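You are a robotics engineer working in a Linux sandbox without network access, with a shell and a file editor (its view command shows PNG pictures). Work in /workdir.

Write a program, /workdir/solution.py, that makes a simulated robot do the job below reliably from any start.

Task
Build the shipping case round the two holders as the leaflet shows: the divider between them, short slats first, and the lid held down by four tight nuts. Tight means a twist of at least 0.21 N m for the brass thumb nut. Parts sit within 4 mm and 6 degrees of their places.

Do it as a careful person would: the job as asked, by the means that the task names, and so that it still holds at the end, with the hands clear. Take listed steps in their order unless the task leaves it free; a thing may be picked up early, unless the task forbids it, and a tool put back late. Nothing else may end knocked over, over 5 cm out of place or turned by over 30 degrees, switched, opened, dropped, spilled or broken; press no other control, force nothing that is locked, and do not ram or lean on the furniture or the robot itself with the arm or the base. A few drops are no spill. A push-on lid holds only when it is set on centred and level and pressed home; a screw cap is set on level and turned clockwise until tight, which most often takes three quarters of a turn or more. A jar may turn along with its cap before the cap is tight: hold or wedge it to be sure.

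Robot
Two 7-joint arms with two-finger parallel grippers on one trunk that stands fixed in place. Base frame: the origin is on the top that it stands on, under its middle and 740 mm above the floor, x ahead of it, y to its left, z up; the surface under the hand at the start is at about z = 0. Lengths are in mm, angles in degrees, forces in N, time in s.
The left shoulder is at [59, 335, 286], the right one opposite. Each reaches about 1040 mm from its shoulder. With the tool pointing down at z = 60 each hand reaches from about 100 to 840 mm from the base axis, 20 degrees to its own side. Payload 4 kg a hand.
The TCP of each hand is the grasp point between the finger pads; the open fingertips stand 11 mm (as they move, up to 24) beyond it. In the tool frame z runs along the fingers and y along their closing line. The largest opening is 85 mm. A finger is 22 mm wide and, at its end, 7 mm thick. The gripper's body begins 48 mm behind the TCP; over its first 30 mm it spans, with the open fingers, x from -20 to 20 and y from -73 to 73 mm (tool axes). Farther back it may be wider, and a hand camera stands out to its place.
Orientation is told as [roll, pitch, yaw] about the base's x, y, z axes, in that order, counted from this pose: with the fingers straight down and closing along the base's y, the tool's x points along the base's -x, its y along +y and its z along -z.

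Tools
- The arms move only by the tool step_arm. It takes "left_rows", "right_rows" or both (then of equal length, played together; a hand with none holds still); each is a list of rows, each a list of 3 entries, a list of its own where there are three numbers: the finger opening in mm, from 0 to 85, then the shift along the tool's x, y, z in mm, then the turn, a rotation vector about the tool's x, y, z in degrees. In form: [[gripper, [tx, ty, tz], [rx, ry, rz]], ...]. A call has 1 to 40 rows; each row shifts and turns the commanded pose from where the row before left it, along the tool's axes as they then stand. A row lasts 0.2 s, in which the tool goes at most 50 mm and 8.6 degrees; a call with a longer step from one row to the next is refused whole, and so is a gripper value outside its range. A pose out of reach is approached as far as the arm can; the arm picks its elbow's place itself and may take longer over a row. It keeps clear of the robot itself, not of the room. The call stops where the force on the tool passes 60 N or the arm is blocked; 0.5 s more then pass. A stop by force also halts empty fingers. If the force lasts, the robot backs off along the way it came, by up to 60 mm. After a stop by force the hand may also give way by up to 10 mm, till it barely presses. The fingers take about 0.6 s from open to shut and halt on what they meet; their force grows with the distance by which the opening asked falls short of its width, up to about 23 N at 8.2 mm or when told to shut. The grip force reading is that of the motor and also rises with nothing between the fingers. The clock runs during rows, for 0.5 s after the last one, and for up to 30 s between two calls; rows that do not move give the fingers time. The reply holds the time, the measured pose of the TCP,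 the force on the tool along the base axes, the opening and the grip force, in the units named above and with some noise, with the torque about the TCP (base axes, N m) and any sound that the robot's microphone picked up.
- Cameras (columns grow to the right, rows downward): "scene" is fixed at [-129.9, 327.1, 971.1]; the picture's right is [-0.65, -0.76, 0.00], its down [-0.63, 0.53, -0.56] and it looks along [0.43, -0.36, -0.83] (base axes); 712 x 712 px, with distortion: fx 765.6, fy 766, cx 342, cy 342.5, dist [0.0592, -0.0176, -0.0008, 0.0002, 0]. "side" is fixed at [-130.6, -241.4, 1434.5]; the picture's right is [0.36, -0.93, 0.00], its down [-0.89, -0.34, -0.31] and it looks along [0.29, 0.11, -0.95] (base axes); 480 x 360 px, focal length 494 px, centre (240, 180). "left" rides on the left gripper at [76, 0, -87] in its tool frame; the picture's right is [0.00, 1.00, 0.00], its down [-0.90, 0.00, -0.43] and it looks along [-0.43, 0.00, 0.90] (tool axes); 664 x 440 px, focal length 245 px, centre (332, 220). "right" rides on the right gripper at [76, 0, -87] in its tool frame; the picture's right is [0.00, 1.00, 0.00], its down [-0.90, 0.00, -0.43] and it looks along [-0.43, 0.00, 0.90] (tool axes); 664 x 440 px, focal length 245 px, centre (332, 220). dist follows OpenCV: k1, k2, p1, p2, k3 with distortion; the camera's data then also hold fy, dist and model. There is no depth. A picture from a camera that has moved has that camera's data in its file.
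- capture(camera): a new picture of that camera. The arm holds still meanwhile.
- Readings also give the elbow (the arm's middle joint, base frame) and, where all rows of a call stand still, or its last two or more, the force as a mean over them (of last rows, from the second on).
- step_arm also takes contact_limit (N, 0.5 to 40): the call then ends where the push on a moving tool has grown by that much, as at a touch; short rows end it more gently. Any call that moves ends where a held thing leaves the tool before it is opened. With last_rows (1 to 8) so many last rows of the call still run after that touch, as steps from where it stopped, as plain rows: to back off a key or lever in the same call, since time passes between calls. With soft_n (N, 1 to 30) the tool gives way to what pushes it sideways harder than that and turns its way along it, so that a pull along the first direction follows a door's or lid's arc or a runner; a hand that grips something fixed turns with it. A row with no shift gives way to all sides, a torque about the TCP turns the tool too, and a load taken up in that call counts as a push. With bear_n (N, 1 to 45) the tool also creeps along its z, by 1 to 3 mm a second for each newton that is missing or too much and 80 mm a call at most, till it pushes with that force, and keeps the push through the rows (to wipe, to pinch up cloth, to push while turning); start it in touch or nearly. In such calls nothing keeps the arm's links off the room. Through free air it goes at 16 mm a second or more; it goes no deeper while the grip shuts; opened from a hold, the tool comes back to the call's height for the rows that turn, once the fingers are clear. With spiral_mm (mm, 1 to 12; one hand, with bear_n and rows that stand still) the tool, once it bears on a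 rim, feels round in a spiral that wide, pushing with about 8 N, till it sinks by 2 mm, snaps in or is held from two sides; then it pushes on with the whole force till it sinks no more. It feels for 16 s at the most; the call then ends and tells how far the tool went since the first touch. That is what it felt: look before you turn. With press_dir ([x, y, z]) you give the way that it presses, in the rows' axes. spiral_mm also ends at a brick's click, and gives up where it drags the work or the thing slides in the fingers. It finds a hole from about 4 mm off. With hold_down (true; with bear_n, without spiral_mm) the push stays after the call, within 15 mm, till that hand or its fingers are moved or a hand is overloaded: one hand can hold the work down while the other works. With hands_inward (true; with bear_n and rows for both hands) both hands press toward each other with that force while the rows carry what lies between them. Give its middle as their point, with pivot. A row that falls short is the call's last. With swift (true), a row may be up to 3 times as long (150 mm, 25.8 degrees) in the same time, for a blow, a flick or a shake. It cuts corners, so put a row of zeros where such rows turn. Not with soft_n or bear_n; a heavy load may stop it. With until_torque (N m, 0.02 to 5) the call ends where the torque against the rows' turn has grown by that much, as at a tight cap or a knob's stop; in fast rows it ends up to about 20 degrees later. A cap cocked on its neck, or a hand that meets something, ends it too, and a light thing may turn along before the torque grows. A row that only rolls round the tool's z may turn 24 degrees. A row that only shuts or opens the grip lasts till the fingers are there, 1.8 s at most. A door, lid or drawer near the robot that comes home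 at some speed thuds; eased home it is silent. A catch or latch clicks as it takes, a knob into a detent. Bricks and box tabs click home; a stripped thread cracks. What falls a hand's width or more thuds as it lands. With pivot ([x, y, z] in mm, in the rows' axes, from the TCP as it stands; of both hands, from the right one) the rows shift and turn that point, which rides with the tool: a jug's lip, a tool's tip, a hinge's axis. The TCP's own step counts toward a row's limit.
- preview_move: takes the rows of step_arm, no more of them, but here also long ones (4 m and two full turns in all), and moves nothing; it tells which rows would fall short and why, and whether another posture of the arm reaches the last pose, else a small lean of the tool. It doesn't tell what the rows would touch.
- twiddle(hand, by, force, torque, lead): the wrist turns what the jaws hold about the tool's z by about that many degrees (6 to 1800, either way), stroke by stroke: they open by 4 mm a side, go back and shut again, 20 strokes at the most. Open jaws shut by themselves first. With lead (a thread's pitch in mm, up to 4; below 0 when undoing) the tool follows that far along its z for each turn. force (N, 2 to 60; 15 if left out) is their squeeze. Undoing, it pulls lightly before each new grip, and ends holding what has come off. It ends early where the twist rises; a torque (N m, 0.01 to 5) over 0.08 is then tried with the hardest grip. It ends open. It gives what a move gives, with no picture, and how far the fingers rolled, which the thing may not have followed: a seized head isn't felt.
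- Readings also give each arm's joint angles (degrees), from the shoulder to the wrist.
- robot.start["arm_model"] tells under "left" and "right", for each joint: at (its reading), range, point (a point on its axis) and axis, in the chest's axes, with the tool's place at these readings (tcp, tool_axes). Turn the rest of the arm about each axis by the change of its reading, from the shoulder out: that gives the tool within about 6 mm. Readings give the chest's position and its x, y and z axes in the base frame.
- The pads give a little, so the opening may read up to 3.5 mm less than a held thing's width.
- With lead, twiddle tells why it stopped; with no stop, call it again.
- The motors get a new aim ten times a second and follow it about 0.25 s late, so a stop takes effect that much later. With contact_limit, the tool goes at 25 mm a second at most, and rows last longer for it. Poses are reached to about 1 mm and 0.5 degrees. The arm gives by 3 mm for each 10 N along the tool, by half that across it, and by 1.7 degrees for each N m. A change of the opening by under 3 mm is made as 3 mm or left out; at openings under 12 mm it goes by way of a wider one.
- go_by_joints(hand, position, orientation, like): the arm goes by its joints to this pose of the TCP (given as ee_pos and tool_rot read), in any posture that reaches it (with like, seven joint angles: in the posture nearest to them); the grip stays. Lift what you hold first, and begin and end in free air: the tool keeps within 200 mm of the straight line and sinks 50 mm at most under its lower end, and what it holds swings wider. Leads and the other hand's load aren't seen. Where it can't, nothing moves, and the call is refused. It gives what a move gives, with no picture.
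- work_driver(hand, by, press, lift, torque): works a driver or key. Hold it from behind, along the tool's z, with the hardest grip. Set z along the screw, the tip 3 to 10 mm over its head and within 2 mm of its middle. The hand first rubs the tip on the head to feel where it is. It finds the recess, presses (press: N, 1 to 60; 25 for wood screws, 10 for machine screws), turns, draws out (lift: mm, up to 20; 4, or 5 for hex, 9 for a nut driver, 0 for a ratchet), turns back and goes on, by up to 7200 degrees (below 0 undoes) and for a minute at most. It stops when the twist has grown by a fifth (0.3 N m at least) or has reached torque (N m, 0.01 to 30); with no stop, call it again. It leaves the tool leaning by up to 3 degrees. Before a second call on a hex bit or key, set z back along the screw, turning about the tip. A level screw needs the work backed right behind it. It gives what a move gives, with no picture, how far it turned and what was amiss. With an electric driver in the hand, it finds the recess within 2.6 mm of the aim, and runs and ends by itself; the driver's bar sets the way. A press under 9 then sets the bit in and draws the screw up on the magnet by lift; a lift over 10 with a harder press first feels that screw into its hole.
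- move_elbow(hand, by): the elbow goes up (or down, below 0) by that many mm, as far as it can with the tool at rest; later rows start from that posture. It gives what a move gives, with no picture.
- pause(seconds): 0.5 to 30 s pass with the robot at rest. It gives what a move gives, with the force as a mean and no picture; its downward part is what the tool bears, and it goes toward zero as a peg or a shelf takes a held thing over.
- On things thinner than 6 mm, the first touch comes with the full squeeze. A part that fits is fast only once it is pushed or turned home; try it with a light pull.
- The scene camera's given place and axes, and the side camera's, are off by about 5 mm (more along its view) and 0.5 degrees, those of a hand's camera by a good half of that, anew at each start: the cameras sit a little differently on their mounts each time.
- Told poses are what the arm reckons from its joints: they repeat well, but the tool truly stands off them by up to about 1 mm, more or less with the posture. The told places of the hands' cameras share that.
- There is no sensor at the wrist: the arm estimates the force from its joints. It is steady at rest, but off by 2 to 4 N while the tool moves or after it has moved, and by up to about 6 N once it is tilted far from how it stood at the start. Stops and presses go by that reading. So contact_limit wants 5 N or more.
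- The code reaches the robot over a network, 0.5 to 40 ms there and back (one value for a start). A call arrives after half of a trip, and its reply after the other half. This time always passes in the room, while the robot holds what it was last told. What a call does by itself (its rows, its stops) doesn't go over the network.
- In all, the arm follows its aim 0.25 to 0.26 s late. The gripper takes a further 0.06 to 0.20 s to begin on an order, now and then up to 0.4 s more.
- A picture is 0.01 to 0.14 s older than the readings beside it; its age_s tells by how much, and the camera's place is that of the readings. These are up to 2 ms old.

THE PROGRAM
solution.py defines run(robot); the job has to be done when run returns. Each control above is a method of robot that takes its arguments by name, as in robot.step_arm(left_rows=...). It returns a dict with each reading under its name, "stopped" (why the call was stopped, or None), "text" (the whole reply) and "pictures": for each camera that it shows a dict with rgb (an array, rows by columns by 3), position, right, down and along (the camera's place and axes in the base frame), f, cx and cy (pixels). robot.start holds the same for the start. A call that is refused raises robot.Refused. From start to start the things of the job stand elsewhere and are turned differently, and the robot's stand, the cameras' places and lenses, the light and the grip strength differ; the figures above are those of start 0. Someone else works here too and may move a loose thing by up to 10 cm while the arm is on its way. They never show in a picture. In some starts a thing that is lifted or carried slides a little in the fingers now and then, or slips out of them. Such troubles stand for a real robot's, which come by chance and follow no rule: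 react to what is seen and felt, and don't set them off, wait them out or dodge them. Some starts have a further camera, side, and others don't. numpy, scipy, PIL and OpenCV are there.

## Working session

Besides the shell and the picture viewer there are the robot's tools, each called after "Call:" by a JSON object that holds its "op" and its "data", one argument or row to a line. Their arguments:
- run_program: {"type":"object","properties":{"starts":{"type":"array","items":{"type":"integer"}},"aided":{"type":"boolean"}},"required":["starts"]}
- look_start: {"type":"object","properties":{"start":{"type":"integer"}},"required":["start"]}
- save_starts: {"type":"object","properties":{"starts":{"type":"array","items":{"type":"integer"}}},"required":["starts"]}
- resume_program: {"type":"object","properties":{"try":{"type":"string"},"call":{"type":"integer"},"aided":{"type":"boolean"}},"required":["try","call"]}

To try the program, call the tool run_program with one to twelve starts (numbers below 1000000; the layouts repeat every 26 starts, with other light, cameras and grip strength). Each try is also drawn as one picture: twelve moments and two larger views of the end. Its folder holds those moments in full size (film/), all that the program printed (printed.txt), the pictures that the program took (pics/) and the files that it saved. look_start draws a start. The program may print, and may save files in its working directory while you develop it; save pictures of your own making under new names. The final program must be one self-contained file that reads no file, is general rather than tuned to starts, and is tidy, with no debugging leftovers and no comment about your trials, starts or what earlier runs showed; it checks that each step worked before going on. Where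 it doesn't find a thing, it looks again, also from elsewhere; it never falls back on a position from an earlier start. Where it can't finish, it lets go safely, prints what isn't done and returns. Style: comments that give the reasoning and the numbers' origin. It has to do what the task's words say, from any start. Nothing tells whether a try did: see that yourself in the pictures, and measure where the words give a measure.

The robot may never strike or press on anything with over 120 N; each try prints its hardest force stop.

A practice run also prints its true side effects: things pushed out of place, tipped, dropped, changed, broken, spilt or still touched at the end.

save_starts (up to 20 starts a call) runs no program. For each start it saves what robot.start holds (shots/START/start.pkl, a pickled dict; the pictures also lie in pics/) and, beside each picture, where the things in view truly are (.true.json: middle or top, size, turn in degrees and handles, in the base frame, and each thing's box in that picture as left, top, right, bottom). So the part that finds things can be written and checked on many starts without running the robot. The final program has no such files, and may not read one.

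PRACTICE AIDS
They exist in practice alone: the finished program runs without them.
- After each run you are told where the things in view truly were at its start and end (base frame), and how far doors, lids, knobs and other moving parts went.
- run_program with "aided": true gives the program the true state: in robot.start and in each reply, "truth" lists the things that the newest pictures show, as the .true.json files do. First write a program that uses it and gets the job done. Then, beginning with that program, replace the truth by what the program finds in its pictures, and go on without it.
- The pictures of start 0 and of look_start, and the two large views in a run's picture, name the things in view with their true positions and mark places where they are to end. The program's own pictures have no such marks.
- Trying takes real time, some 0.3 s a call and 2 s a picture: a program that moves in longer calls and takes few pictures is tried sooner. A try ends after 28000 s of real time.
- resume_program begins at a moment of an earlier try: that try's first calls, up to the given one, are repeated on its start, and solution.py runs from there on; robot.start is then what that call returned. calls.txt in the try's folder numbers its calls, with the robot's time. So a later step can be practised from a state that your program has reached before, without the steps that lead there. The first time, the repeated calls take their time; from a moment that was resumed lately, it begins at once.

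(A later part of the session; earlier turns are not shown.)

```bash
cd /workdir && for s in 152 148; do awk '/== call .*centre/{f=1} f' runs/054_start$s/log.txt | grep -E "contact_limit|rows': 1}" | cut -c1-190; echo; done
```

```text
#83 t128.0 r1.3 step_arm left {'left_rows': 10, 'contact_limit': 8} [405.6, 39.4, 149.7] [0.2, 0.3, -179.8] F [-1.1, -0.8, 0.7] M [0.14, -0.16, 0.19] w 25.8 g0 q [23, 32, -24, 99, 16, 53, -5
#84 t129.1 r1.1 step_arm left {'left_rows': 1} [405.4, 39.4, 149.8] [0.3, 0.0, -179.8] F [-0.9, -0.4, 0.8] M [0.0, -0.11, 0.04] w 6.1 g31 q [23, 32, -25, 99, 16, 53, -54]  
#85 t130.2 r1.0 step_arm left {'left_rows': 3, 'contact_limit': 8} [407.2, 39.6, 156.8] [0.3, 0.0, -179.8] F [-0.6, -0.9, -1.6] M [0.12, 0.06, 0.03] w 6.1 g31 q [23, 31, -25, 98, 15, 54, -54
#86 t130.9 r0.7 step_arm left {'left_rows': 1, 'contact_limit': 8} [406.5, 39.5, 153.6] [0.2, 0.0, -179.8] F [1.8, 0.1, -0.8] M [0.05, 0.33, 0.07] w 6.1 g31 q [23, 31, -25, 98, 15, 54, -54] 
#87 t131.6 r0.7 step_arm left {'left_rows': 1, 'contact_limit': 8} [406.2, 39.2, 152.6] [0.3, 0.0, -179.8] F [1.1, 0.7, -0.7] M [-0.08, 0.24, 0.09] w 6.1 g31 q [23, 31, -25, 98, 15, 54, -54]
#88 t132.3 r0.7 step_arm left {'left_rows': 1, 'contact_limit': 8} [407.6, 39.2, 149.5] [0.3, 0.0, -179.8] F [0.1, 0.2, -0.2] M [0.03, 0.09, 0.17] w 6.1 g31 q [23, 32, -24, 98, 16, 53, -54] 
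#89 t133.5 r0.7 step_arm left {'left_rows': 1} [407.6, 39.3, 149.5] [0.3, -0.1, -179.8] F [0.2, -0.1, -0.4] M [-0.02, 0.05, 0.18] w 25.8 g0 q [23, 32, -24, 98, 16, 53, -54]  
#103 t162.1 r1.5 step_arm left {'left_rows': 10, 'contact_limit': 8} [405.4, 39.8, 149.9] [0.0, 0.1, 180.0] F [0.2, -1.9, -0.9] M [0.43, 0.15, 0.08] w 25.8 g0 q [24, 31, -24, 99, 15, 53, -54
#104 t163.2 r0.9 step_arm left {'left_rows': 1} [405.5, 39.7, 150.0] [0.0, 0.1, 180.0] F [0.3, -1.8, -0.6] M [0.4, 0.13, 0.07] w 6.1 g32 q [24, 31, -24, 99, 15, 53, -54]  
#105 t164.3 r1.0 step_arm left {'left_rows': 3, 'contact_limit': 8} [405.0, 39.5, 156.9] [0.0, 0.1, 180.0] F [-0.1, -0.8, -2.0] M [0.18, 0.04, 0.11] w 6.1 g31 q [24, 31, -24, 98, 15, 54, -53
#106 t165.1 r0.7 step_arm left {'left_rows': 1, 'contact_limit': 8} [403.8, 39.9, 154.1] [0.0, 0.1, 180.0] F [-2.0, 0.4, -1.4] M [-0.11, -0.17, 0.18] w 6.1 g31 q [24, 31, -24, 98, 15, 54, -5
#107 t165.8 r0.6 step_arm left {'left_rows': 1, 'contact_limit': 8} [405.7, 39.4, 151.9] [0.0, 0.0, 180.0] F [-2.5, -0.2, 0.1] M [0.14, -0.25, 0.13] w 6.1 g31 q [24, 31, -24, 98, 15, 54, -53
#108 t166.5 r0.5 step_arm left {'left_rows': 1, 'contact_limit': 8} [403.8, 39.4, 150.3] [0.0, 0.1, 180.0] F [-0.7, -1.0, 0.3] M [0.12, -0.07, 0.03] w 6.1 g32 q [24, 31, -23, 99, 15, 53, -54
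#109 t167.6 r0.8 step_arm left {'left_rows': 1} [403.8, 39.4, 150.3] [0.0, 0.1, 180.0] F [-0.7, -1.1, 0.3] M [0.13, -0.06, 0.03] w 25.8 g0 q [24, 31, -23, 99, 15, 53, -54]  
#123 t196.1 r1.3 step_arm left {'left_rows': 10, 'contact_limit': 8} [403.8, 39.0, 150.2] [0.1, 0.0, 179.9] F [0.5, 0.3, -1.8] M [-0.04, 0.08, 0.17] w 25.8 g0 q [25, 31, -22, 99, 14, 53, -53
#124 t197.2 r1.1 step_arm left {'left_rows': 1} [404.9, 39.7, 150.2] [0.1, 0.0, 179.9] F [0.3, 1.1, -1.4] M [-0.16, 0.07, 0.19] w 6.1 g31 q [25, 31, -22, 99, 14, 53, -53]  
#125 t198.4 r1.1 step_arm left {'left_rows': 3, 'contact_limit': 8} [406.3, 39.2, 157.4] [0.1, 0.1, 180.0] F [-0.7, -0.7, -3.3] M [0.1, -0.02, -0.08] w 6.1 g32 q [25, 31, -22, 98, 14, 54, -5
#126 t199.1 r0.7 step_arm left {'left_rows': 1, 'contact_limit': 8} [405.7, 39.6, 154.0] [0.1, 0.0, 180.0] F [0.2, -0.5, -1.2] M [0.07, 0.1, 0.14] w 6.1 g32 q [25, 31, -22, 98, 14, 54, -52] 
#127 t199.8 r0.7 step_arm left {'left_rows': 1, 'contact_limit': 8} [405.4, 39.7, 151.7] [0.0, 0.0, 179.9] F [1.4, -0.4, -0.3] M [-0.02, 0.33, 0.17] w 6.1 g32 q [25, 31, -22, 98, 14, 53, -52
#128 t200.5 r0.7 step_arm left {'left_rows': 1, 'contact_limit': 8} [406.1, 40.1, 150.4] [0.2, -0.2, 179.9] F [1.1, 0.8, 0.1] M [-0.01, 0.19, 0.11] w 6.1 g32 q [25, 31, -22, 98, 14, 53, -52]
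#129 t201.6 r0.9 step_arm left {'left_rows': 1} [406.2, 39.9, 150.5] [0.3, -0.3, 179.9] F [0.4, 0.3, -0.4] M [0.05, 0.06, 0.1] w 25.8 g0 q [25, 31, -22, 98, 14, 53, -52]  

#84 t133.7 r1.3 step_arm left {'left_rows': 10, 'contact_limit': 8} [395.2, -105.7, 149.2] [-0.1, 0.5, 179.6] F [-0.1, -0.5, 0.7] M [-0.01, -0.16, -0.02] w 26.0 g0 q [49, 40, -6, 78, 5, 62, 
#85 t134.8 r1.1 step_arm left {'left_rows': 1} [395.1, -105.7, 149.2] [-0.1, 0.5, 179.6] F [-0.3, -0.5, 0.7] M [0.01, -0.19, -0.01] w 5.9 g31 q [49, 40, -6, 78, 5, 62, -56]  
#86 t136.0 r1.0 step_arm left {'left_rows': 3, 'contact_limit': 8} [393.9, -105.8, 156.1] [-0.1, 0.5, 179.6] F [-0.1, -1.4, -0.9] M [0.19, -0.11, -0.12] w 5.9 g31 q [49, 40, -6, 77, 5, 63, -
#87 t136.7 r0.6 step_arm left {'left_rows': 1, 'contact_limit': 8} [394.2, -105.8, 154.1] [-0.1, 0.5, 179.6] F [0.6, -0.9, 2.4] M [0.31, 0.08, -0.06] w 5.9 g31 q [49, 40, -6, 78, 5, 62, -56]
#88 t137.4 r0.7 step_arm left {'left_rows': 1, 'contact_limit': 8} [394.4, -105.7, 150.3] [-0.1, 0.5, 179.6] F [0.2, -1.3, 0.8] M [0.16, -0.08, 0.05] w 5.9 g31 q [49, 40, -6, 78, 5, 62, -56]
#89 t138.1 r0.7 step_arm left {'left_rows': 1, 'contact_limit': 8} [395.2, -105.7, 149.2] [-0.2, 0.4, 179.6] F [-0.3, -1.0, 3.1] M [0.15, 0.03, -0.06] w 5.9 g31 q [49, 40, -6, 78, 5, 62, -56
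#90 t139.2 r0.8 step_arm left {'left_rows': 1} [395.0, -105.6, 149.3] [-0.2, 0.4, 179.6] F [0.3, -0.5, 2.8] M [0.04, -0.06, 0.1] w 26.0 g0 q [49, 40, -6, 78, 5, 62, -56]  
```

```bash
cd /workdir && wc -l dev/p*.py && cat dev/p4_job.py | sed -n 1,520p
```

```text
   386 dev/p1_geometry.py
   425 dev/p2_vision.py
   227 dev/p3_arm.py
   907 dev/p4_job.py
     6 dev/pics0.py
  1951 total
# ---------------------------------------------------------------- planning

def pinch(bottom, top, width, tilt):
    """The tool on an upright bar: as deep as 3 mm over its bottom, so that the bar doesn't swing
    in the pads (which are 22 mm wide), and leaning by tilt with the pads centred on the bar."""
    tip = bottom + 3 + 11 * np.sin(np.radians(tilt))
    return pose(-(top - tip) / 2 * np.tan(np.radians(tilt)), 0, tip, pitch=tilt) @ DOWN @ pose(z=-tip_reach(width))


def grasps(shape, awkward):
    """Tool poses in the part's frame, each with a cost. A lean of about 20 degrees lifts the camera
    over the part, and lets the arm fold far enough to reach the table beside its own shoulder.
    The awkward ones are for a part that can't be had by the others."""
    turns, offsets = [pose(), pose(yaw=180)], (-30, 30) if awkward else (0,)
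    if shape is HOLDER:                 # by a wide board, which leans outward
        wall = pose(0, 35.6, 140, roll=-HOLDER_TAPER)
        return [(turn @ wall @ flip @ pose(pitch=tilt) @ DOWN, abs(tilt) / 30)
                for turn in turns for flip in turns for tilt in ((-15, 27) if awkward else (0, 15))]
    if shape is DIVIDER:
        return [(turn @ pose(z=DIVIDER_HEIGHT - 2, pitch=tilt) @ DOWN, 0)
                for turn in turns for tilt in ((-18, 18) if awkward else (0,))]
    if shape is NUT:
        return [(pose(yaw=yaw) @ pinch(-0.5, NUT_HEIGHT, shape.width, tilt), tilt / 15)
                for yaw in range(0, 360, 20) for tilt in ((15, 28) if awkward else (0,))]
    bottom, top = (LID_THICKNESS, HANDLE_TOP) if shape is LID else (0, SLAT_HEIGHT)
    return [(turn @ pose(x=offset) @ pinch(bottom, top, shape.width, tilt), abs(tilt - 20) / 25)
            for turn in turns for offset in offsets for tilt in (0, 10, 20, 27, 34)]


def odd_grasps(part):
    """Every way to close the fingers on a part, however it lies: the tool's pose in the part's
    frame, the width gripped, and a cost for leaning, for gripping off the middle and for a shallow grip."""
    middle = part.shape.edges[:, :3].mean(axis=0)
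    for hold, width in part.shape.holds:
        for pitch, yaw, depth in itertools.product(range(0, 360, 15), (0, 180), (-1, 2.5, 6, 10)):
            grasp = hold @ pose(pitch=pitch) @ pose(z=depth - tip_reach(width), yaw=yaw)
            lean = 1 + (part.pose @ grasp)[2, 2]
            yield grasp, width, 4 * lean + np.linalg.norm(hold[:3, 3] - middle) / 50 + (10 - depth) / 8


def tipping_grasps(shape):
    """The ways to grip a fallen nut so that it can be set down a quarter turn nearer to upright: the tool's pose,
    the width gripped, a cost, and the nut as it is to rest then, both posed in its present frame. The tool leans
    one way to take it and the other way to set it down; both times a corner of the pads is 2 mm over the table."""
    k = NUT_SHAPES.index(shape)
    for yaw in range(0, 1 if shape.period else 360, 20):
        tipped = Part(NUT_SHAPES[k - 1], pose(yaw=yaw) @ NUT_LIES[k] @ inverse(NUT_LIES[k - 1]))
        for lean, flip in ((60, 0), (50, 0), (40, 180), (30, 180)):
            after, before = 2 + 11 * np.cos(np.radians(lean)), 2 + 11 * np.sin(np.radians(lean))
            tip = pose(yaw=yaw) @ pose(after - carry(NUT_LIES[k - 1], 10 * Z)[2], 0, before, pitch=lean)
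            yield tip @ pose(z=tip_reach(NUT.width), yaw=flip) @ DOWN, NUT.width, (60 - lean) / 20, tipped


def moving_grasps(nut):
    """The same for the grips by which it is only moved. As it may lean on something, it is
    set down in any lie in which the tool stands steeply enough and clear of the table."""
    for (grasp, width, cost), (k, lie) in itertools.product(odd_grasps(nut), enumerate(NUT_LIES)):
        rest = NUT_LIES[1] @ inverse(lie)
        if stands_well(inverse(rest) @ grasp, width):
            yield grasp, width, 5.5 + k / 2 + cost, Part(NUT_SHAPES[k], rest)


def prying_grasps():
    """The ways to grip the divider where it lies with an edge off the table: the tool's pose, the width gripped,
    a cost, and the grasp that comes of it. One finger goes under that edge and both close on it askew; as it is
    lifted it turns flat to the pads. Pads with a friction of 0.6 would squeeze it out from 62 degrees on."""
    rims = [pose(x, 0, DIVIDER_HEIGHT, pitch=180) for x in (-36, 0, 36)]
    rims += [pose(50 * side, 0, z, pitch=-90 * side) for side in (-1, 1) for z in (70, 90, 110, 128)]
    for end, rim, under, askew, depth, yaw in itertools.product((pose(), DIVIDER.flip), rims, (-1, 1),
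                                                                (20, 32, 44, 55), (7, 12), (0, 180)):
        width = (DIVIDER.width + depth * np.sin(np.radians(askew))) / np.cos(np.radians(askew))
        corner = end @ rim @ pose(y=under * DIVIDER.width / 2, roll=-under * askew)
        yield (corner @ pose(0, -under * width / 2, depth - tip_reach(width), yaw=yaw), width,
               (askew / 45) ** 4 + (12 - depth) / 5, rim @ pose(z=depth - tip_reach(DIVIDER.width), yaw=yaw))


def stands_well(tool, width):
    """Whether the fingers clear the table and the tool leans by 63 degrees at most, which keeps
    the wrist and the forearm above the table's things."""
    return tool[2, 2] < -0.45 and carry(tool, hand_points(round(width)))[:, 2].min() > 1.5


def upward(tool):
    """The steepest way up in the plane of the pads: along it the fingers slide clear of a part."""
    return unit(Z - tool[2, 1] * tool[:3, 1])


# meeting: where the hand holds the part out and the grasp by which the other one takes it, if it changes hands;
# tipped: how it is set down again, if it is a fallen nut; settled: the grasp that it turns into, if it is pried up;
# shove: the shift by which it is only pushed, if it has no room for the fingers
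Plan = collections.namedtuple("Plan", "cost arm part grasp width opening meeting tipped settled shove",
                              defaults=[None] * 4)


class Step:
    """One part to put in. seat is its pose in the case's frame; its underside meets what guides
    it at the height entry, and it is let go at the height release."""

    def __init__(self, shape, seat, entry, release=None):
        self.shape, self.name, self.seat, self.entry = shape, shape.name, seat, entry
        self.release = seat[2, 3] if release is None else release


class Centring:
    """The divider, once that step has put it in, is to be slid to the middle of its slot."""
    shape, name = None, "centring of the divider"

    def __init__(self, step):
        self.of = step


class Tightening:
    """A nut on its rod that is to be run down to its seat and tightened."""
    shape, name = None, "tightening of a nut"

    def __init__(self, seat):
        self.seat, self.down = seat, False


def leaflet_steps():
    divider = Step(DIVIDER, pose(z=FLOOR_TOP), RAIL_TOP)
    steps = [divider, Centring(divider)]
    steps += [Step(HOLDER, pose(0, side * HOLDER_Y, FLOOR_TOP), BLOCK_TOP) for side in (1, -1)]
    # No finger fits beside the holders, so a slat is let go just over their rims, once the rods
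    # are right through it; they guide it the rest of the way.
    free = HOLDER_HEIGHT + FLOOR_TOP - 1
    for layer in range(3):
        z = FLOOR_TOP + 2 * layer * SLAT_HEIGHT
        steps += [Step(SHORT, pose(0, side * ROD_Y, z), ROD_TOP, free) for side in (1, -1)]
        steps += [Step(LONG, pose(side * ROD_X, 0, z + SLAT_HEIGHT, yaw=90), ROD_TOP, free) for side in (1, -1)]
    steps.append(Step(LID, pose(z=LID_SEAT, yaw=90), ROD_TOP))
    for x, y in RODS:
        steps += [Step(NUT, pose(x, y, THREAD_TOP), ROD_TOP), Tightening(pose(x, y, NUT_SEAT))]
    return steps


# x, y, z, pitch and yaw for the left hand, mirrored for the right one. The camera looks on its half
# of the table from all round, which is what shows how it is mounted.
SURVEY = [(400, 470, 270, 25, 10), (500, 400, 320, 15, 70), (420, 430, 290, 0, 150),
          (410, 250, 260, 10, 130), (330, 170, 270, 20, 60), (480, 130, 330, 20, 0)]
# How far a fit may move a part between the flat pads, if it is held fast and if it has slid
STEADY, SLID = (1.0, 0.7, 0.7, 0.3, 0.3, 0.4), (4, 1.0, 3, 0.3, 4, 0.5)
NEARLY = (1, 1, 0.3, 0.1, 0.1, 0.5)     # how far a fit may move the case once it is nearly right
SEATED = (1.5, 1.5, 1, 0.5, 0.5, 1)     # the play that a part has in the case
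ASTRAY = (3, 3, 3, 2, 2, 2)             # how far a fit may move a part that may lie any way
DIVIDER_LEANS = (0, 1.5, -1.5, 3, -3, 4.5, -4.5)        # its slot is 5.6 mm wider than it is
HOVER, STAND_OFF = 42, 130              # a hand pauses this far from a part, and from the other hand's
TIGHT, TWIST_NOISE = 0.21, 0.07         # N m: what the task asks of a nut, and the scatter of a reading
STROKE = 330                            # the last joint's range is 350 degrees
BOARDS = [HOLDER, DIVIDER, LID, SHORT, LONG]        # the tall ones are looked for first, since they hide the others


# ---------------------------------------------------------------- the job

class Job:
    def __init__(self, robot):
        self.arms = [Arm(robot, "right"), Arm(robot, "left")]
        self.mishaps = (Trouble, robot.Refused)
        self.steps = leaflet_steps()    # those still to do
        self.case = None
        self.built = []                 # parts in the case, posed in its frame
        self.tight = []                 # tightenings that no later one has put in doubt
        self.loose = []                 # parts on the table
        self.fixed = joined()           # all else that takes up room
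        self.stale = list(self.arms)    # the arms whose half of the table wants a new look
        self.busy = self.arms[0]
        self.taken_from = None          # where the part in the fingers lay, unless it has changed hands
        self.awaited = None             # the step whose part has been over its place, but not yet seen in it
        self.tried = []                 # the grasps that were tried for this step
        self.setbacks = 0               # of this step
        # The arms' columns, the camera mast and the wall behind the table
        for x, y, _ in [arm.shoulder for arm in self.arms] + [(0, 0, 0)]:
            self.keep_clear_of(box((x - 50, x + 50), (y - 50, y + 50), (0, 340)))
        self.keep_clear_of(box((670, 900), (-1000, 1000), (0, 1000)))

    # ---- what is where

    def keep_clear_of(self, solid):
        self.fixed = joined(self.fixed, solid)
        for arm in self.arms:
            arm.keep_out = self.fixed

    def in_case(self):
        return moved(solids_of(self.built), self.case.pose)

    def obstacles(self, but=None):
        parts = [part for part in self.loose + [self.case] if part is not but]
        return joined(solids_of(parts), self.in_case(), self.fixed)

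    def lying(self, shape):
        return [part for part in self.loose if part.shape.name == shape.name]

    def missing(self, shape):
        return sum(step.shape is shape for step in self.steps) - len(self.lying(shape))

    def lid_is_on(self):
        return any(part.shape is LID for part in self.built)

    def other(self, arm):
        return self.arms[arm is self.arms[0]]

    def make_way_for(self, arm):
        self.busy = arm
        self.other(arm).park()

    def survey(self, arm):
        """Looks over the arm's half of the table and notes afresh what lies there. After each
        setback it looks from other places."""
        self.make_way_for(arm)
        arm.grip, views = 85.0, []
        aside = carry(pose(yaw=137 * self.setbacks), min(12 * self.setbacks, 36) * X)
        tools = [pose(x, y * arm.side, z, 0, pitch, yaw * arm.side) @ DOWN for x, y, z, pitch, yaw in SURVEY]
        if arm.slipped_at is not None:  # and from all round the place where something fell
            spot = pose(np.clip(arm.slipped_at[0], 340, 440), np.clip(arm.slipped_at[1], -520, 520), 310)
            middle = arm.middle_yaw(spot @ DOWN)
            tools += [spot @ pose(yaw=middle - turn * arm.side) @ pose(x=-90) @ DOWN for turn in range(150, -151, -60)]
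        for tool in (shifted(tool, aside) for tool in tools):
            if arm.strain(tool) < 1:
                arm.travel(tool)
                views.append(arm.look())
        if not arm.calibrated:
            arm.mount, sightings = calibrate(views)
            if sightings < 25:
                raise Trouble(f"the {arm.name} camera saw too few holes to be calibrated")
            arm.calibrated = True
            for view in views:
                view.camera = view.told @ twist(arm.mount)
        self.find_case(views)
        self.find_parts(arm, views)
        if self.other(arm).calibrated:  # both halves have been seen
            self.find_strays(views)
        if self.awaited:
            self.find_in_case(self.awaited, views)
        if all(self.missing(shape) <= 0 for shape in ([NUT] if self.lid_is_on() else BOARDS)):
            arm.slipped_at = None

    def outline(self):
        """The parts in it hide more and more of the case, so it is looked for by all that shows from above."""
        rows = np.vstack([placed(part.shape.edges, part.pose) for part in [Part(CASE, pose())] + self.built])
        return Shape("case", [rows[~hidden(rows[:, :3], 2000 * Z, solids_of(self.built))]])

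    def find_case(self, views):
        whole, fits = self.outline(), []
        guesses = [part.pose for part in candidates(whole, views, (230, 580, -300, 300), 6)]
        for guess in guesses + ([self.case.resting()] if self.case else []):
            guess = guess @ pose(yaw=180 * (guess[0, 0] < 0))       # it looks the same both ways round
            solids = moved(solids_of(self.built), guess)
            nearer = fit(whole, guess, views, solids=solids, reaches=(10, 7, 4)).resting()
            fits += [fit(whole, start, views, solids=solids) for start in (guess, nearer)]
        best = max(fits, key=lambda part: part.support, default=None)
        if best is None or best.support < CASE.least:
            raise Trouble("the case wasn't found")
        best.shape = CASE
        if self.case is None:           # the leaflet stands behind it, a little to a side, and leans back
            fits = [fit(LEAFLET, pose(*best.pose[:2, 3] + (94, aside), pitch=30), views, (6, 6, 0.1, 0.1, 0.5, 1),
                        best.solids(), FAR) for aside in range(-80, 81, 8)]
            self.keep_clear_of(max(fits, key=lambda part: part.support).solids())
        self.case = best

    def find_parts(self, arm, views):
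        middle = self.case.pose[1, 3]
        region = (110, 660, *sorted(middle + np.array([-110, TABLE_Y + 30]) * arm.side))
        self.loose = [part for part in self.loose if (part.pose[1, 3] - middle) * arm.side < 0]
        for shape in BOARDS + [NUT]:
            count = sum(step.shape is shape for step in self.steps)
            if count == 0:
                continue
< truncated lines 275-292 >
...   for level, dx, dy in ((NUT_SEAT, 70, 108), (LID_SEAT + HANDLE_TOP, 14, 54)):      # the lid and its handle
            if self.lid_is_on() and self.missing(NUT) > 0:
                guesses = nut_candidates(views, (x - dx, x + dx, y - dy, y + dy), self.obstacles(), level)
                self.loose += detect(guesses, views, self.missing(NUT), self.obstacles())

    def find_in_case(self, step, views):
        """A part that was lost over its place counts as put in if it shows there more plainly than anywhere else."""
        seat, others = self.case.pose @ step.seat, sum(later.shape is step.shape for later in self.steps) - 1
        rivals = [part for part in self.lying(step.shape) if apart(part.pose, seat) > 8]
        rivals.sort(key=lambda part: -part.support)
        if self.in_place(step, views, [part.support for part in rivals[others:]]):
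            self.loose = [part for part in self.loose if part not in self.lying(step.shape)] + rivals[:others]
            self.finish(step)

    @staticmethod
    def locate_part(part, views, solids):
        """Brings the pose of a loose part up to date."""
        new = fit(part.shape, part.resting(), views, ASTRAY if part.astray else LYING, solids, FAR)
        if new.support < part.shape.least - (0.2 if part.astray else 0.1) or woodenness(new, views, solids) < 0.6:
            raise Trouble(f"the {part.shape.name} isn't where it was")
        part.pose = new.pose

    def locate_case(self, views):
        """Brings the case's pose up to date. The newest picture has to bear that out by itself, if
        it shows enough, or else the case was moved after the others were taken. Once the lid is on,
        only the rods' tips are left of its own edges: enough to take up the lid's play, but no more."""
        solids, shape = self.in_case(), self.outline() if self.lid_is_on() else CASE
        new = fit(shape, self.case.resting(), views, solids=solids, reaches=FAR)
        support = new.support
        if len(views) > 1 and len(usable_edges(views[-1], shape.edges, new.pose, solids)) > 40:
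            support = fit(shape, new.pose, views[-1:], NEARLY, solids, (2.5, 1.5, 1.5)).support
        if min(support, new.support) < CASE.least:
            raise Trouble("the case isn't where it was")
        if shape is not CASE:
            guesses = [new.pose @ pose(*(HOLE_RADIUS - ROD_RADIUS) * way) for way in (0 * X, X, -X, Y, -Y)]
            new = max((fit(CASE, guess, views, NEARLY, solids) for guess in guesses), key=lambda part: part.support)
        self.case = new

    @staticmethod
    def locate_load(arm):
        """Takes a picture and finds how the part now lies in the fingers. One picture tells little of
        its depth and swing between the pads, so it counts as unmoved unless another pose fits better,
        and the more so the farther off that is."""
        view = arm.look()
        shape, held, inside = arm.load.shape, arm.load.pose, [view.in_hand()]
        best = fit(shape, held, inside, STEADY)
        down = unit(-arm.tool[2, :3] * (1, 0, 1))       # the way its weight draws it between the pads
        guesses = [pose(*slide * down + 12 * Z, pitch=swing) @ pose(z=-12) @ held
                   for slide in (0, 6, 12) for swing in ((0, -8, 8, -16, 16) if best.support < 0.6 else (0,))]

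        def merit(part):
            change = np.linalg.norm(untwist(inverse(held) @ part.pose).reshape(2, 3), axis=1)
            return part.support - change @ (0.005, 0.025)

        other = max((fit(shape, guess, inside, SLID, reaches=(10, *FAR)) for guess in guesses), key=merit)
        if merit(other) > merit(best) + 0.08:
            best = other
        if best.support < 0.35:
            raise Trouble(f"the {shape.name} can't be made out in the fingers")
        arm.load, view.load = best, best.solids()
        return view

    # ---- taking a part from the table

    def tool_at(self, seat, held, height):
        """The tool's pose that has the held part over its seat, with its underside at that height."""
        return self.case.pose @ shifted(seat, (height - seat[2, 3]) * Z) @ inverse(held)

    def seats(self, arm, step, held):
        """The part fits either way round (a nut any way): for each way that the arm can manage in
        this grip, its cost, the tool's yaw and the seat."""
        options = []
        solids = joined(self.case.solids(), self.in_case(), self.fixed)
        for yaw in range(0, 360, step.shape.period or 20):
            seat = step.seat @ pose(yaw=yaw)
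            low, high = (self.tool_at(seat, held, z) for z in (step.release, TRAVEL_Z + 10))
            strain = max(arm.strain(low), arm.strain(high))
            if strain < 1 and clearance(carry(low, hand_points(round(step.shape.width) + 8)), solids) > 0.5:
                options.append((3 * strain ** 12, arm.yaw(high), seat))
        return options

    @staticmethod
    def easiest(seats, yaw):
        """Cost and pose of the best of the seats for a tool that comes from this yaw."""
        return min(((cost + abs(there - yaw) / 400, seat) for cost, there, seat in seats),
                   key=lambda option: option[0], default=(np.inf, None))

    def approaches(self, arm, part, grasp, width):
        """The finger openings that have room on the way to this grasp, each after its cost."""
        frame = part.resting()
        tool = frame @ grasp
        if not stands_well(tool, width):
            return
        strain = max(arm.strain(tool), arm.strain(shifted(tool, TRAVEL_Z * Z)))
        if strain > 1:
            return
        repeats = sum(3 * (not differ(tool, earlier)) + (apart(tool, earlier) < 20) / 2 for earlier in self.tried)
        way, solids = [shifted(tool, back * upward(tool)) for back in (0, HOVER / 2, HOVER)], self.obstacles(but=part)
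        own = np.vstack([carry(inverse(there) @ frame, part.shape.edges[:, :3]) for there in way])
        for opening in {min(round(width) + spare, 85) for spare in (20, 13, 8, 6)}:
            points = np.vstack([carry(there, hand_points(opening)) for there in way])
            room = min(clearance(points, solids), (opening - width) / 2)
            # The fingers' tapered backs may nudge a neighbour by 2 mm.
            if room > -2 and points[:, 2].min() > 1.5 and clearance(own, hand_solids(opening)) > 1:
                yield 3 * strain ** 12 + repeats + 7 / (room + 2.5), opening

    def in_reach(self, arm, parts):
        """The parts on the arm's side of the case, or on it."""
        return [part for part in parts if arm.calibrated and (part.pose[1, 3] - self.case.pose[1, 3]) * arm.side > -110]

    def direct_plans(self, step, parts, awkward):
        """The ways for one hand to take one of the parts and set it in."""
        width = step.shape.width
        for arm in self.arms:
            near = self.in_reach(arm, parts)
            for grasp, cost in grasps(step.shape, awkward) if near else []:
                seats = self.seats(arm, step, inverse(grasp))
                for part in near if seats else []:
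                    effort = cost + self.easiest(seats, arm.yaw(part.pose @ grasp))[0]
                    effort += 2 * (step.shape is NUT and step.seat[1, 3] * arm.side < 0)    # each hand its own rods
                    for more, opening in self.approaches(arm, part, grasp, width):
                        yield Plan(effort + more, arm, part, grasp, width, opening)

    def tipping_plans(self, nuts):
        """The ways to take one of the nuts that don't lie upright. If it can't be tipped where it is,
        it is first moved."""
        for arm in self.arms:
            for nut in self.in_reach(arm, nuts):
                for grasp, width, cost, tipped in [*tipping_grasps(nut.shape), *moving_grasps(nut)]:
                    for more, opening in self.approaches(arm, nut, grasp, width):
                        yield Plan(3 + cost + more, arm, nut, grasp, width, opening, tipped=tipped)

    def takes(self, arm, step):
        """The grasps in which the arm can set the step's part in, each with a cost."""
        return [(take, cost + awkward) for awkward in (False, True) for take, cost in grasps(step.shape, awkward)
                if self.seats(arm, step, inverse(take))]

    def meetings(self, plan, takes):
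        """The plan with each of the ways to pass its part on to the other hand, which may use one of the takes. The
        hands meet over the middle of the table, pointing down and toward each other, each wrist on its own side."""
        giver, taker, width = plan.arm, self.other(plan.arm), round(plan.part.shape.width)
        grasp = plan.grasp if plan.settled is None else plan.settled
        for take, cost in takes:
            room = min(clearance(carry(inverse(grasp) @ take @ pose(z=-back), hand_points(width + 20)),
                                 hand_solids(plan.opening)) for back in (0, HOVER / 2))
            wrists, ahead = carry(grasp, -WRIST * Z) - carry(take, -WRIST * Z), grasp[:3, 2] + take[:3, 2]
            if room < 10 or np.linalg.norm(wrists) < 220 or np.linalg.norm(ahead) < 0.05:
                continue
            turn = Rotation.align_vectors([giver.side * Y, -Z], [wrists, ahead], [np.inf, 1])[0]
            facing = twist(np.r_[0, 0, 0, turn.as_rotvec(degrees=True)]) @ pose(*-take[:3, 3])
            for x, z, yaw in itertools.product((340, 420), (340, 420), (-30, 0, 30)):
                frame = pose(x, 0, z, yaw=yaw) @ facing
                strain = max(arm.strain(frame @ tool @ pose(z=-back)) for back in (0, STAND_OFF)
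                             for arm, tool in ((giver, grasp), (taker, take)))
                if strain < 0.95:
                    yield plan._replace(cost=plan.cost + cost + 3 * strain ** 6 + 20 / room + abs(yaw) / 100,
                                        meeting=(frame @ grasp, take))

    def two_handed_plans(self, step, parts):
        """The best few ways for one hand to take a part as it can and pass it to the other."""
        for arm in self.arms:
            takes = self.takes(self.other(arm), step)
            picks = [Plan(cost + more, arm, part, grasp, width, opening)
                     for part in self.in_reach(arm, parts) for grasp, width, cost in odd_grasps(part)
                     for more, opening in sorted(self.approaches(arm, part, grasp, width))[:1]]
            ways = (list(self.meetings(plan, takes)) for plan in sorted(picks, key=lambda plan: plan.cost))
            yield from itertools.chain(*itertools.islice(filter(None, ways), 20))

    def prying_plans(self, step, parts):
        """The ways to pry up the divider. Unless that is by an end, the other hand has to take it over."""
        for arm in self.arms:
            takes = self.takes(self.other(arm), step)
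            for part, (grasp, width, cost, settled) in itertools.product(self.in_reach(arm, parts), prying_grasps()):
                for more, opening in sorted(self.approaches(arm, part, grasp, width))[:1]:
                    plan = Plan(2 + cost + more, arm, part, grasp, width, opening, settled=settled)
                    upright = settled[2, 2] < -0.9 and self.seats(arm, step, inverse(settled))
                    yield from [plan] if upright else self.meetings(plan, takes)

    def shoving_plans(self, slats):
        """The ways to push one of the slats along by its end, until it stands out past what lies beside it. It has
        to stay on the table, where an arm can fold to it. The nearly shut fingers go 7 mm down its end face."""
        for arm in self.arms:
            for slat, way, shift in itertools.product(self.in_reach(arm, slats), (-1, 1), (40, 75, 110)):
                frame, solids = slat.resting(), self.obstacles(but=slat)
                points, shove = carry(frame, slat.shape.edges[:, :3]), way * shift * unit(frame[:3, 0] * (1, 1, 0))
                room = min(clearance(points + part_way, solids) for part_way in np.linspace(0 * X, shove, 9))
                x, y, _ = (points + shove - self.case.pose[1, 3] * Y).T
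                if room < min(clearance(points, solids), 4) - 2 or x.mean() < 200 or np.abs(y).max() > TABLE_Y:
                    continue
                end = pose(*points.mean(axis=0)[:2], points[:, 2].max() - 7, yaw=angles(frame)[2])
                for aside, yaw in itertools.product((-5, 0, 5), (0, 180)):
                    tool = end @ pose(-way * (slat.shape.feet[0, 0] + 31), aside, tip_reach(6), yaw=yaw) @ DOWN
                    there, grasp = shifted(tool, shove), inverse(frame) @ tool
                    if arm.strain(there) < 1 and clearance(carry(there, hand_points(6)), solids) > 2:
                        yield from (Plan(5 - shift / 100 + more, arm, slat, grasp, 0, opening, shove=shove)
                                    for more, opening in self.approaches(arm, slat, grasp, 0) if opening == 6)

    def plan(self, step):
        """The simplest plan with most room to spare. The less simple ones count too after setbacks, or if
        it costs over 5, which is when the fingers would rub. A part that has gone astray is taken first,
        since it may lie on others."""
        def poor():
            return all(plan.cost > 5 for plan in plans)

        parts = self.lying(step.shape)
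        for group in ([part for part in parts if part.astray and self.setbacks < 4], parts):
            ready = [part for part in group if part.shape is step.shape]
            plans = list(self.direct_plans(step, ready, False))
            if poor() or self.setbacks > 1:
                plans += self.direct_plans(step, ready, True)
            if ready and (poor() or self.setbacks > 2):
                plans += self.two_handed_plans(step, ready)
            if step.shape is DIVIDER and poor():
                plans += self.prying_plans(step, [part for part in group if part.astray])
            if step.shape in (SHORT, LONG) and group is parts and poor():
                plans += self.shoving_plans(group)
            plans += self.tipping_plans([part for part in group if part not in ready])
            if plans:
                return min(plans, key=lambda plan: plan.cost)
        raise Trouble(f"no {step.shape.name} can be had")

    def seize(self, arm, part, grasp, width, back, solids):
        """Closes the fingers on the part, coming from the direction back. It may have been moved since
        it was last seen, so it is found again from afar, from close by and between the open fingers."""
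        def aim(distance=0):
            return shifted(part.pose @ grasp, distance * back)

        views = [arm.look()]
        self.locate_part(part, views, solids)
        if np.linalg.norm((aim(HOVER) - arm.tool)[:3, 3]) > 20:
            arm.move(aim(HOVER))
            views.append(arm.look())
            self.locate_part(part, views[-1:], solids)
            self.locate_part(part, views, solids)
        if arm.feel(aim()):
            raise Trouble(f"the fingers met something on the way to the {part.shape.name}")
```

```bash
cd /workdir && cat dev/p3_arm.py
```

```text
# ---------------------------------------------------------------- moving

DOWN = pose(pitch=180)                  # the tool's axes at roll, pitch and yaw zero
UPPER_ARM, FOREARM, WRIST = 421.0, 314.0, 310.0     # from the arm model; the last one ends at the TCP
UPRIGHT = 280                           # with the wrist this far out from the shoulder the upper arm is upright
TRAVEL_Z = ROD_TOP + 18                 # nothing on the table is taller than the rods
TOUCH = 8                               # N; the force reading is off by up to 4 N in motion


def lean_and_yaw(tool):
    """The tool's turn from straight down as a lean about a level axis (x, y) and then a yaw.
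    Unlike roll and pitch, this stays well defined when the tool lies level."""
    x, y, z = (tool @ DOWN)[2, :3]
    lean = unit([y, -x, 0]) * np.degrees(np.arccos(np.clip(z, -1, 1)))
    level = tool @ DOWN @ twist(np.r_[0, 0, 0, -lean])
    return np.r_[lean[:2], np.degrees(np.arctan2(level[1, 0], level[0, 0]))]


class Trouble(Exception):
    """A step didn't go as planned. It may be tried again after a new look."""


class Arm:
    """One hand: where it is, what it holds, and how to move it and look with it."""

    def __init__(self, robot, name):
        self.robot, self.name, self.side = robot, name, 1 if name == "left" else -1
        start = robot.start
        self.shoulder = np.add(start["chest position"], start["arm_model"][name]["point"][1])
        self.grip, self.idle_twist = float(np.clip(start[name + "_grip_width"], 0, 85)), 0.0
        self.read(start)
        self.holder = inverse(self.tool) @ camera_pose(start["pictures"][name])
        self.mount, self.calibrated = np.zeros(6), False
        self.load = None                # the part in the fingers, with its pose in the tool frame
        self.slipped_at = None          # where a part fell from them that hasn't been found yet
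        self.keep_out = joined()        # the solids that stand higher than the rods

    def read(self, reply):
        self.tool = pose(*reply[self.name + "_ee_pos"], *reply[self.name + "_tool_rot"]) @ DOWN
        self.opening, self.joints = reply[self.name + "_grip_width"], reply[self.name + "_joint angles"]
        # The twist against a clockwise turn. Its zero wanders, so it is averaged while the fingers are open.
        reading = -float(np.dot(reply[self.name + "_moment"], self.tool[:3, 2]))
        if self.grip > 0:
            self.idle_twist += (reading - self.idle_twist) / 5
        self.twist = reading - self.idle_twist

    def look(self):
        """A picture is up to 0.14 s older than the camera's told place, so the arm is left to settle first."""
        self.read(self.robot.pause(seconds=0.5))
        picture = self.robot.capture(camera=self.name)["pictures"][self.name]
        return View(picture, self.holder, self.mount, self.opening, self.load.solids() if self.load else ())

    # ---- what the arm can reach

    def middle_yaw(self, tool):
        """The middle of the last joint's range lies 140 degrees round from the arm's own direction."""
        x, y, _ = carry(tool, -WRIST * Z) - self.shoulder
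        return np.degrees(np.arctan2(y, x)) + 140 * self.side

    def yaw(self, tool):
        """The tool's yaw, counted within that range, so that no move winds past the joint's stop."""
        middle = self.middle_yaw(tool)
        return middle + (lean_and_yaw(tool)[2] - middle + 180) % 360 - 180

    def polar(self, tool):
        """The wrist's distance and bearing from the shoulder, seen from above; the TCP's height;
        and the tool's lean and yaw."""
        x, y, _ = carry(tool, -WRIST * Z) - self.shoulder
        return np.r_[np.hypot(x, y), np.degrees(np.arctan2(y, x)), tool[2, 3], lean_and_yaw(tool)[:2], self.yaw(tool)]

    def from_polar(self, distance, bearing, z, roll, pitch, yaw):
        tool = pose(z=z, yaw=yaw) @ twist([0, 0, 0, roll, pitch, 0]) @ DOWN
        wrist = self.shoulder + carry(pose(yaw=bearing), distance * X)
        return shifted(tool, (wrist + WRIST * tool[:3, 2]) * (1, 1, 0))

    def strain(self, tool):
        """How near the pose is to the joints' limits; it is in reach below 1. The elbow's range
        keeps the wrist 243 to 734 mm from the shoulder, and the wrist bends by up to 117 degrees."""
        line = carry(tool, -WRIST * Z) - self.shoulder
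        length, out = np.linalg.norm(line), unit(line)
        cosine = np.clip((FOREARM ** 2 + length ** 2 - UPPER_ARM ** 2) / (2 * FOREARM * length), -1, 1)
        forearm = out * cosine - unit(Z - out[2] * out) * np.sqrt(1 - cosine ** 2)
        bend = np.degrees(np.arccos(forearm @ tool[:3, 2]))
        return max(abs(length - 488) / 236, bend / 112, abs(self.yaw(tool) - self.middle_yaw(tool)) / 176)

    def bulk(self):
        """Points on the hand and its load, in the tool frame."""
        points = hand_points(round(self.opening))
        if self.load is None:
            return points
        shape = self.load.shape
        return np.vstack([points, carry(self.load.pose, np.vstack([shape.feet, shape.edges[::3, :3]]))])

    def aloft(self, tool):
        """The pose raised until fingers and load clear everything on the table."""
        return shifted(tool, max(TRAVEL_Z - carry(tool, self.bulk())[:, 2].min(), 0) * Z)

    # ---- rows

    def between(self, start, end, shares):
        """Poses on the way from start to end, on an arc round the shoulder."""
        a, b = self.polar(start), self.polar(end)
        return [self.from_polar(*(a + share * (b - a))) for share in shares]

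    def rows(self, way, step):
        """Rows along the poses, of at most step mm and 8.2 degrees (the limits are 50 and 8.6), with
        a half step at each end for a gentle start and stop."""
        rows = []
        for start, end in itertools.pairwise(way):
            marks = self.between(start, end, np.arange(9) / 8)
            eighths = [untwist(inverse(a) @ b) for a, b in itertools.pairwise(marks)]
            count = int(np.ceil(8 * (np.linalg.norm(np.reshape(eighths, (8, 2, 3)), axis=2) / (step, 8.2)).max()))
            shares = [0, 1] if count < 2 else np.clip((np.arange(count + 2) - 0.5) / count, 0, 1)
            for a, b in itertools.pairwise(self.between(start, end, shares)):
                row = untwist(inverse(a) @ b)
                rows.append([self.grip, row[:3].tolist(), row[3:].tolist()])
        return rows

    def send(self, rows, **options):
        for first in range(0, len(rows), 40):
            reply = self.robot.step_arm(**{self.name + "_rows": rows[first:first + 40]}, **options)
            self.read(reply)
            if self.load and self.opening < self.load.shape.width - 4:
                name, self.load, self.slipped_at = self.load.shape.name, None, self.tool[:2, 3]
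                raise Trouble(f"the {name} slipped out of the fingers")
            if reply["stopped"]:
                return reply["stopped"]
        return None

    def play(self, rows, **options):
        """Plays the rows; gives the reason if the tool didn't get to their end. Rows are always
        counted from the measured pose, so the joints' lag doesn't add up from move to move."""
        aim = functools.reduce(np.matmul, (twist(np.r_[shift, turn]) for _, shift, turn in rows), self.tool)
        stopped = self.send(rows, **options)
        miss = untwist(inverse(aim) @ self.tool)
        if stopped or (np.linalg.norm(miss[:3]) < 10 and np.linalg.norm(miss[3:]) < 3):
            return stopped
        self.send(self.rows([aim, self.tool], 47))      # only a stop calls the commanded pose back by itself
        return "out of reach"

    # ---- moves

    def move(self, *targets):
        """Through free air; slowly with a nut, which would roll far if it were thrown."""
        stopped = self.play(self.rows([self.tool, *targets], 20 if self.load and self.load.shape in NUT_SHAPES else 47))
        if stopped:
            raise Trouble(f"the {self.name} hand didn't get where it was sent: {stopped}")

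    def feel(self, target, force=TOUCH):
        """Slowly toward the target; True if a touch ended the move."""
        return self.play(self.rows([self.tool, target], 5), contact_limit=force) is not None

        self.grip = float(opening)
        self.play([[self.grip, [0, 0, 0], [0, 0, 0]]])

    def roll(self, turn, lead=0.0, **options):
        """Turns the tool about its own z, following a thread of that lead; True if it was stopped."""
        count = int(abs(turn) // 23.9) + 1
        return self.play([[self.grip, [0, 0, lead * turn / 360 / count], [0, 0, turn / count]]] * count,
                         **options) is not None

    def route(self, start, end):
        """The way between two raised poses. A turn made with the upper arm upright winds the shoulder up,
        and swings the load against the arm's column. So wide turns are made farther out, if there is room.
        A leaning tool swings wide as it turns; where that has no room, it is set straight for the turn."""
        a, b = self.polar(start), self.polar(end)
        ways = [[start, end]] if np.abs(a - b)[[1, 5]].max() < 30 else []
        for kept, distance, lift in itertools.product((1, 0), UPRIGHT + np.array([150, 100, 50]), (0, 70, 140)):
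            turn = [self.from_polar(max(kept * out, distance), bearing, z + lift, kept * roll, kept * pitch, yaw)
                    for out, bearing, z, roll, pitch, yaw in (a, b)]
            ways.append([start, *turn, end])
        bulk = self.bulk()

        def room(tools):
            points = np.vstack([carry(tool, bulk) for tool in tools])
            return (min(clearance(points, self.keep_out), points[:, 2].min() - TRAVEL_Z + 35, 30)
                    - 300 * max(max(map(self.strain, tools)) - 1, 0))

        enough, rooms = room([start, end]) - 3, []
        for way in ways:
            legs = itertools.pairwise(way)
            rooms.append(room([tool for leg in legs for tool in self.between(*leg, np.arange(16) / 16)]))
            if rooms[-1] > enough:
                break
        return ways[np.argmax(rooms)]

    def travel(self, target):
        """Up, across and down to the target."""
        if self.wound_up():
            self.unwind()
        way = [self.tool, *self.route(self.aloft(self.tool), self.aloft(target)), target]
        self.move(*(a for before, a in itertools.pairwise(way[:-1]) if differ(a, before) and differ(a, target)), target)

    def park(self):
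        """To its own side, clear of where the other hand works."""
        rest = pose(420, 500 * self.side, 300, yaw=40 * self.side) @ DOWN
        if apart(self.tool, rest) > 30:
            self.travel(rest)

    # ---- the posture

    def last_joint(self, tool):
        """About where the last joint stands at that pose in the usual posture."""
        return 20 - self.side * (self.yaw(tool) - self.middle_yaw(tool))

    def wound_up(self):
        """The arm picks its own elbow, and may come to stand with its shoulder turned half round, or
        with its wrist on the far side of the last joint's stop."""
        first, second, third, *_, last = self.joints
        return second < -15 or max(abs(first), abs(third)) > 145 or abs(last - self.last_joint(self.tool)) > 180

    def unwind(self):
        """Back to the usual posture. With the upper arm upright the first and third joints turn about
        the same line, so there they can be turned back without the hand swinging far."""
        _, bearing, *_, yaw = self.polar(self.tool)
        self.play(self.rows([self.tool, self.aloft(self.tool), self.from_polar(330, bearing, 430, 0, 0, yaw)], 47))
        target = self.from_polar(350, bearing, 430, 0, 0, bearing + 90 * self.side)
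        try:
            self.read(self.robot.move_elbow(hand=self.name, by=100))
            self.read(self.robot.go_by_joints(
                hand=self.name, position=target[:3, 3].tolist(), orientation=angles(target @ DOWN).tolist(),
                like=[float(-bearing * self.side), 5, 0, 80, 0, 95, float(self.last_joint(target))]))
        except self.robot.Refused as refusal:
            print(f"The {self.name} arm keeps its posture: {refusal}")
```

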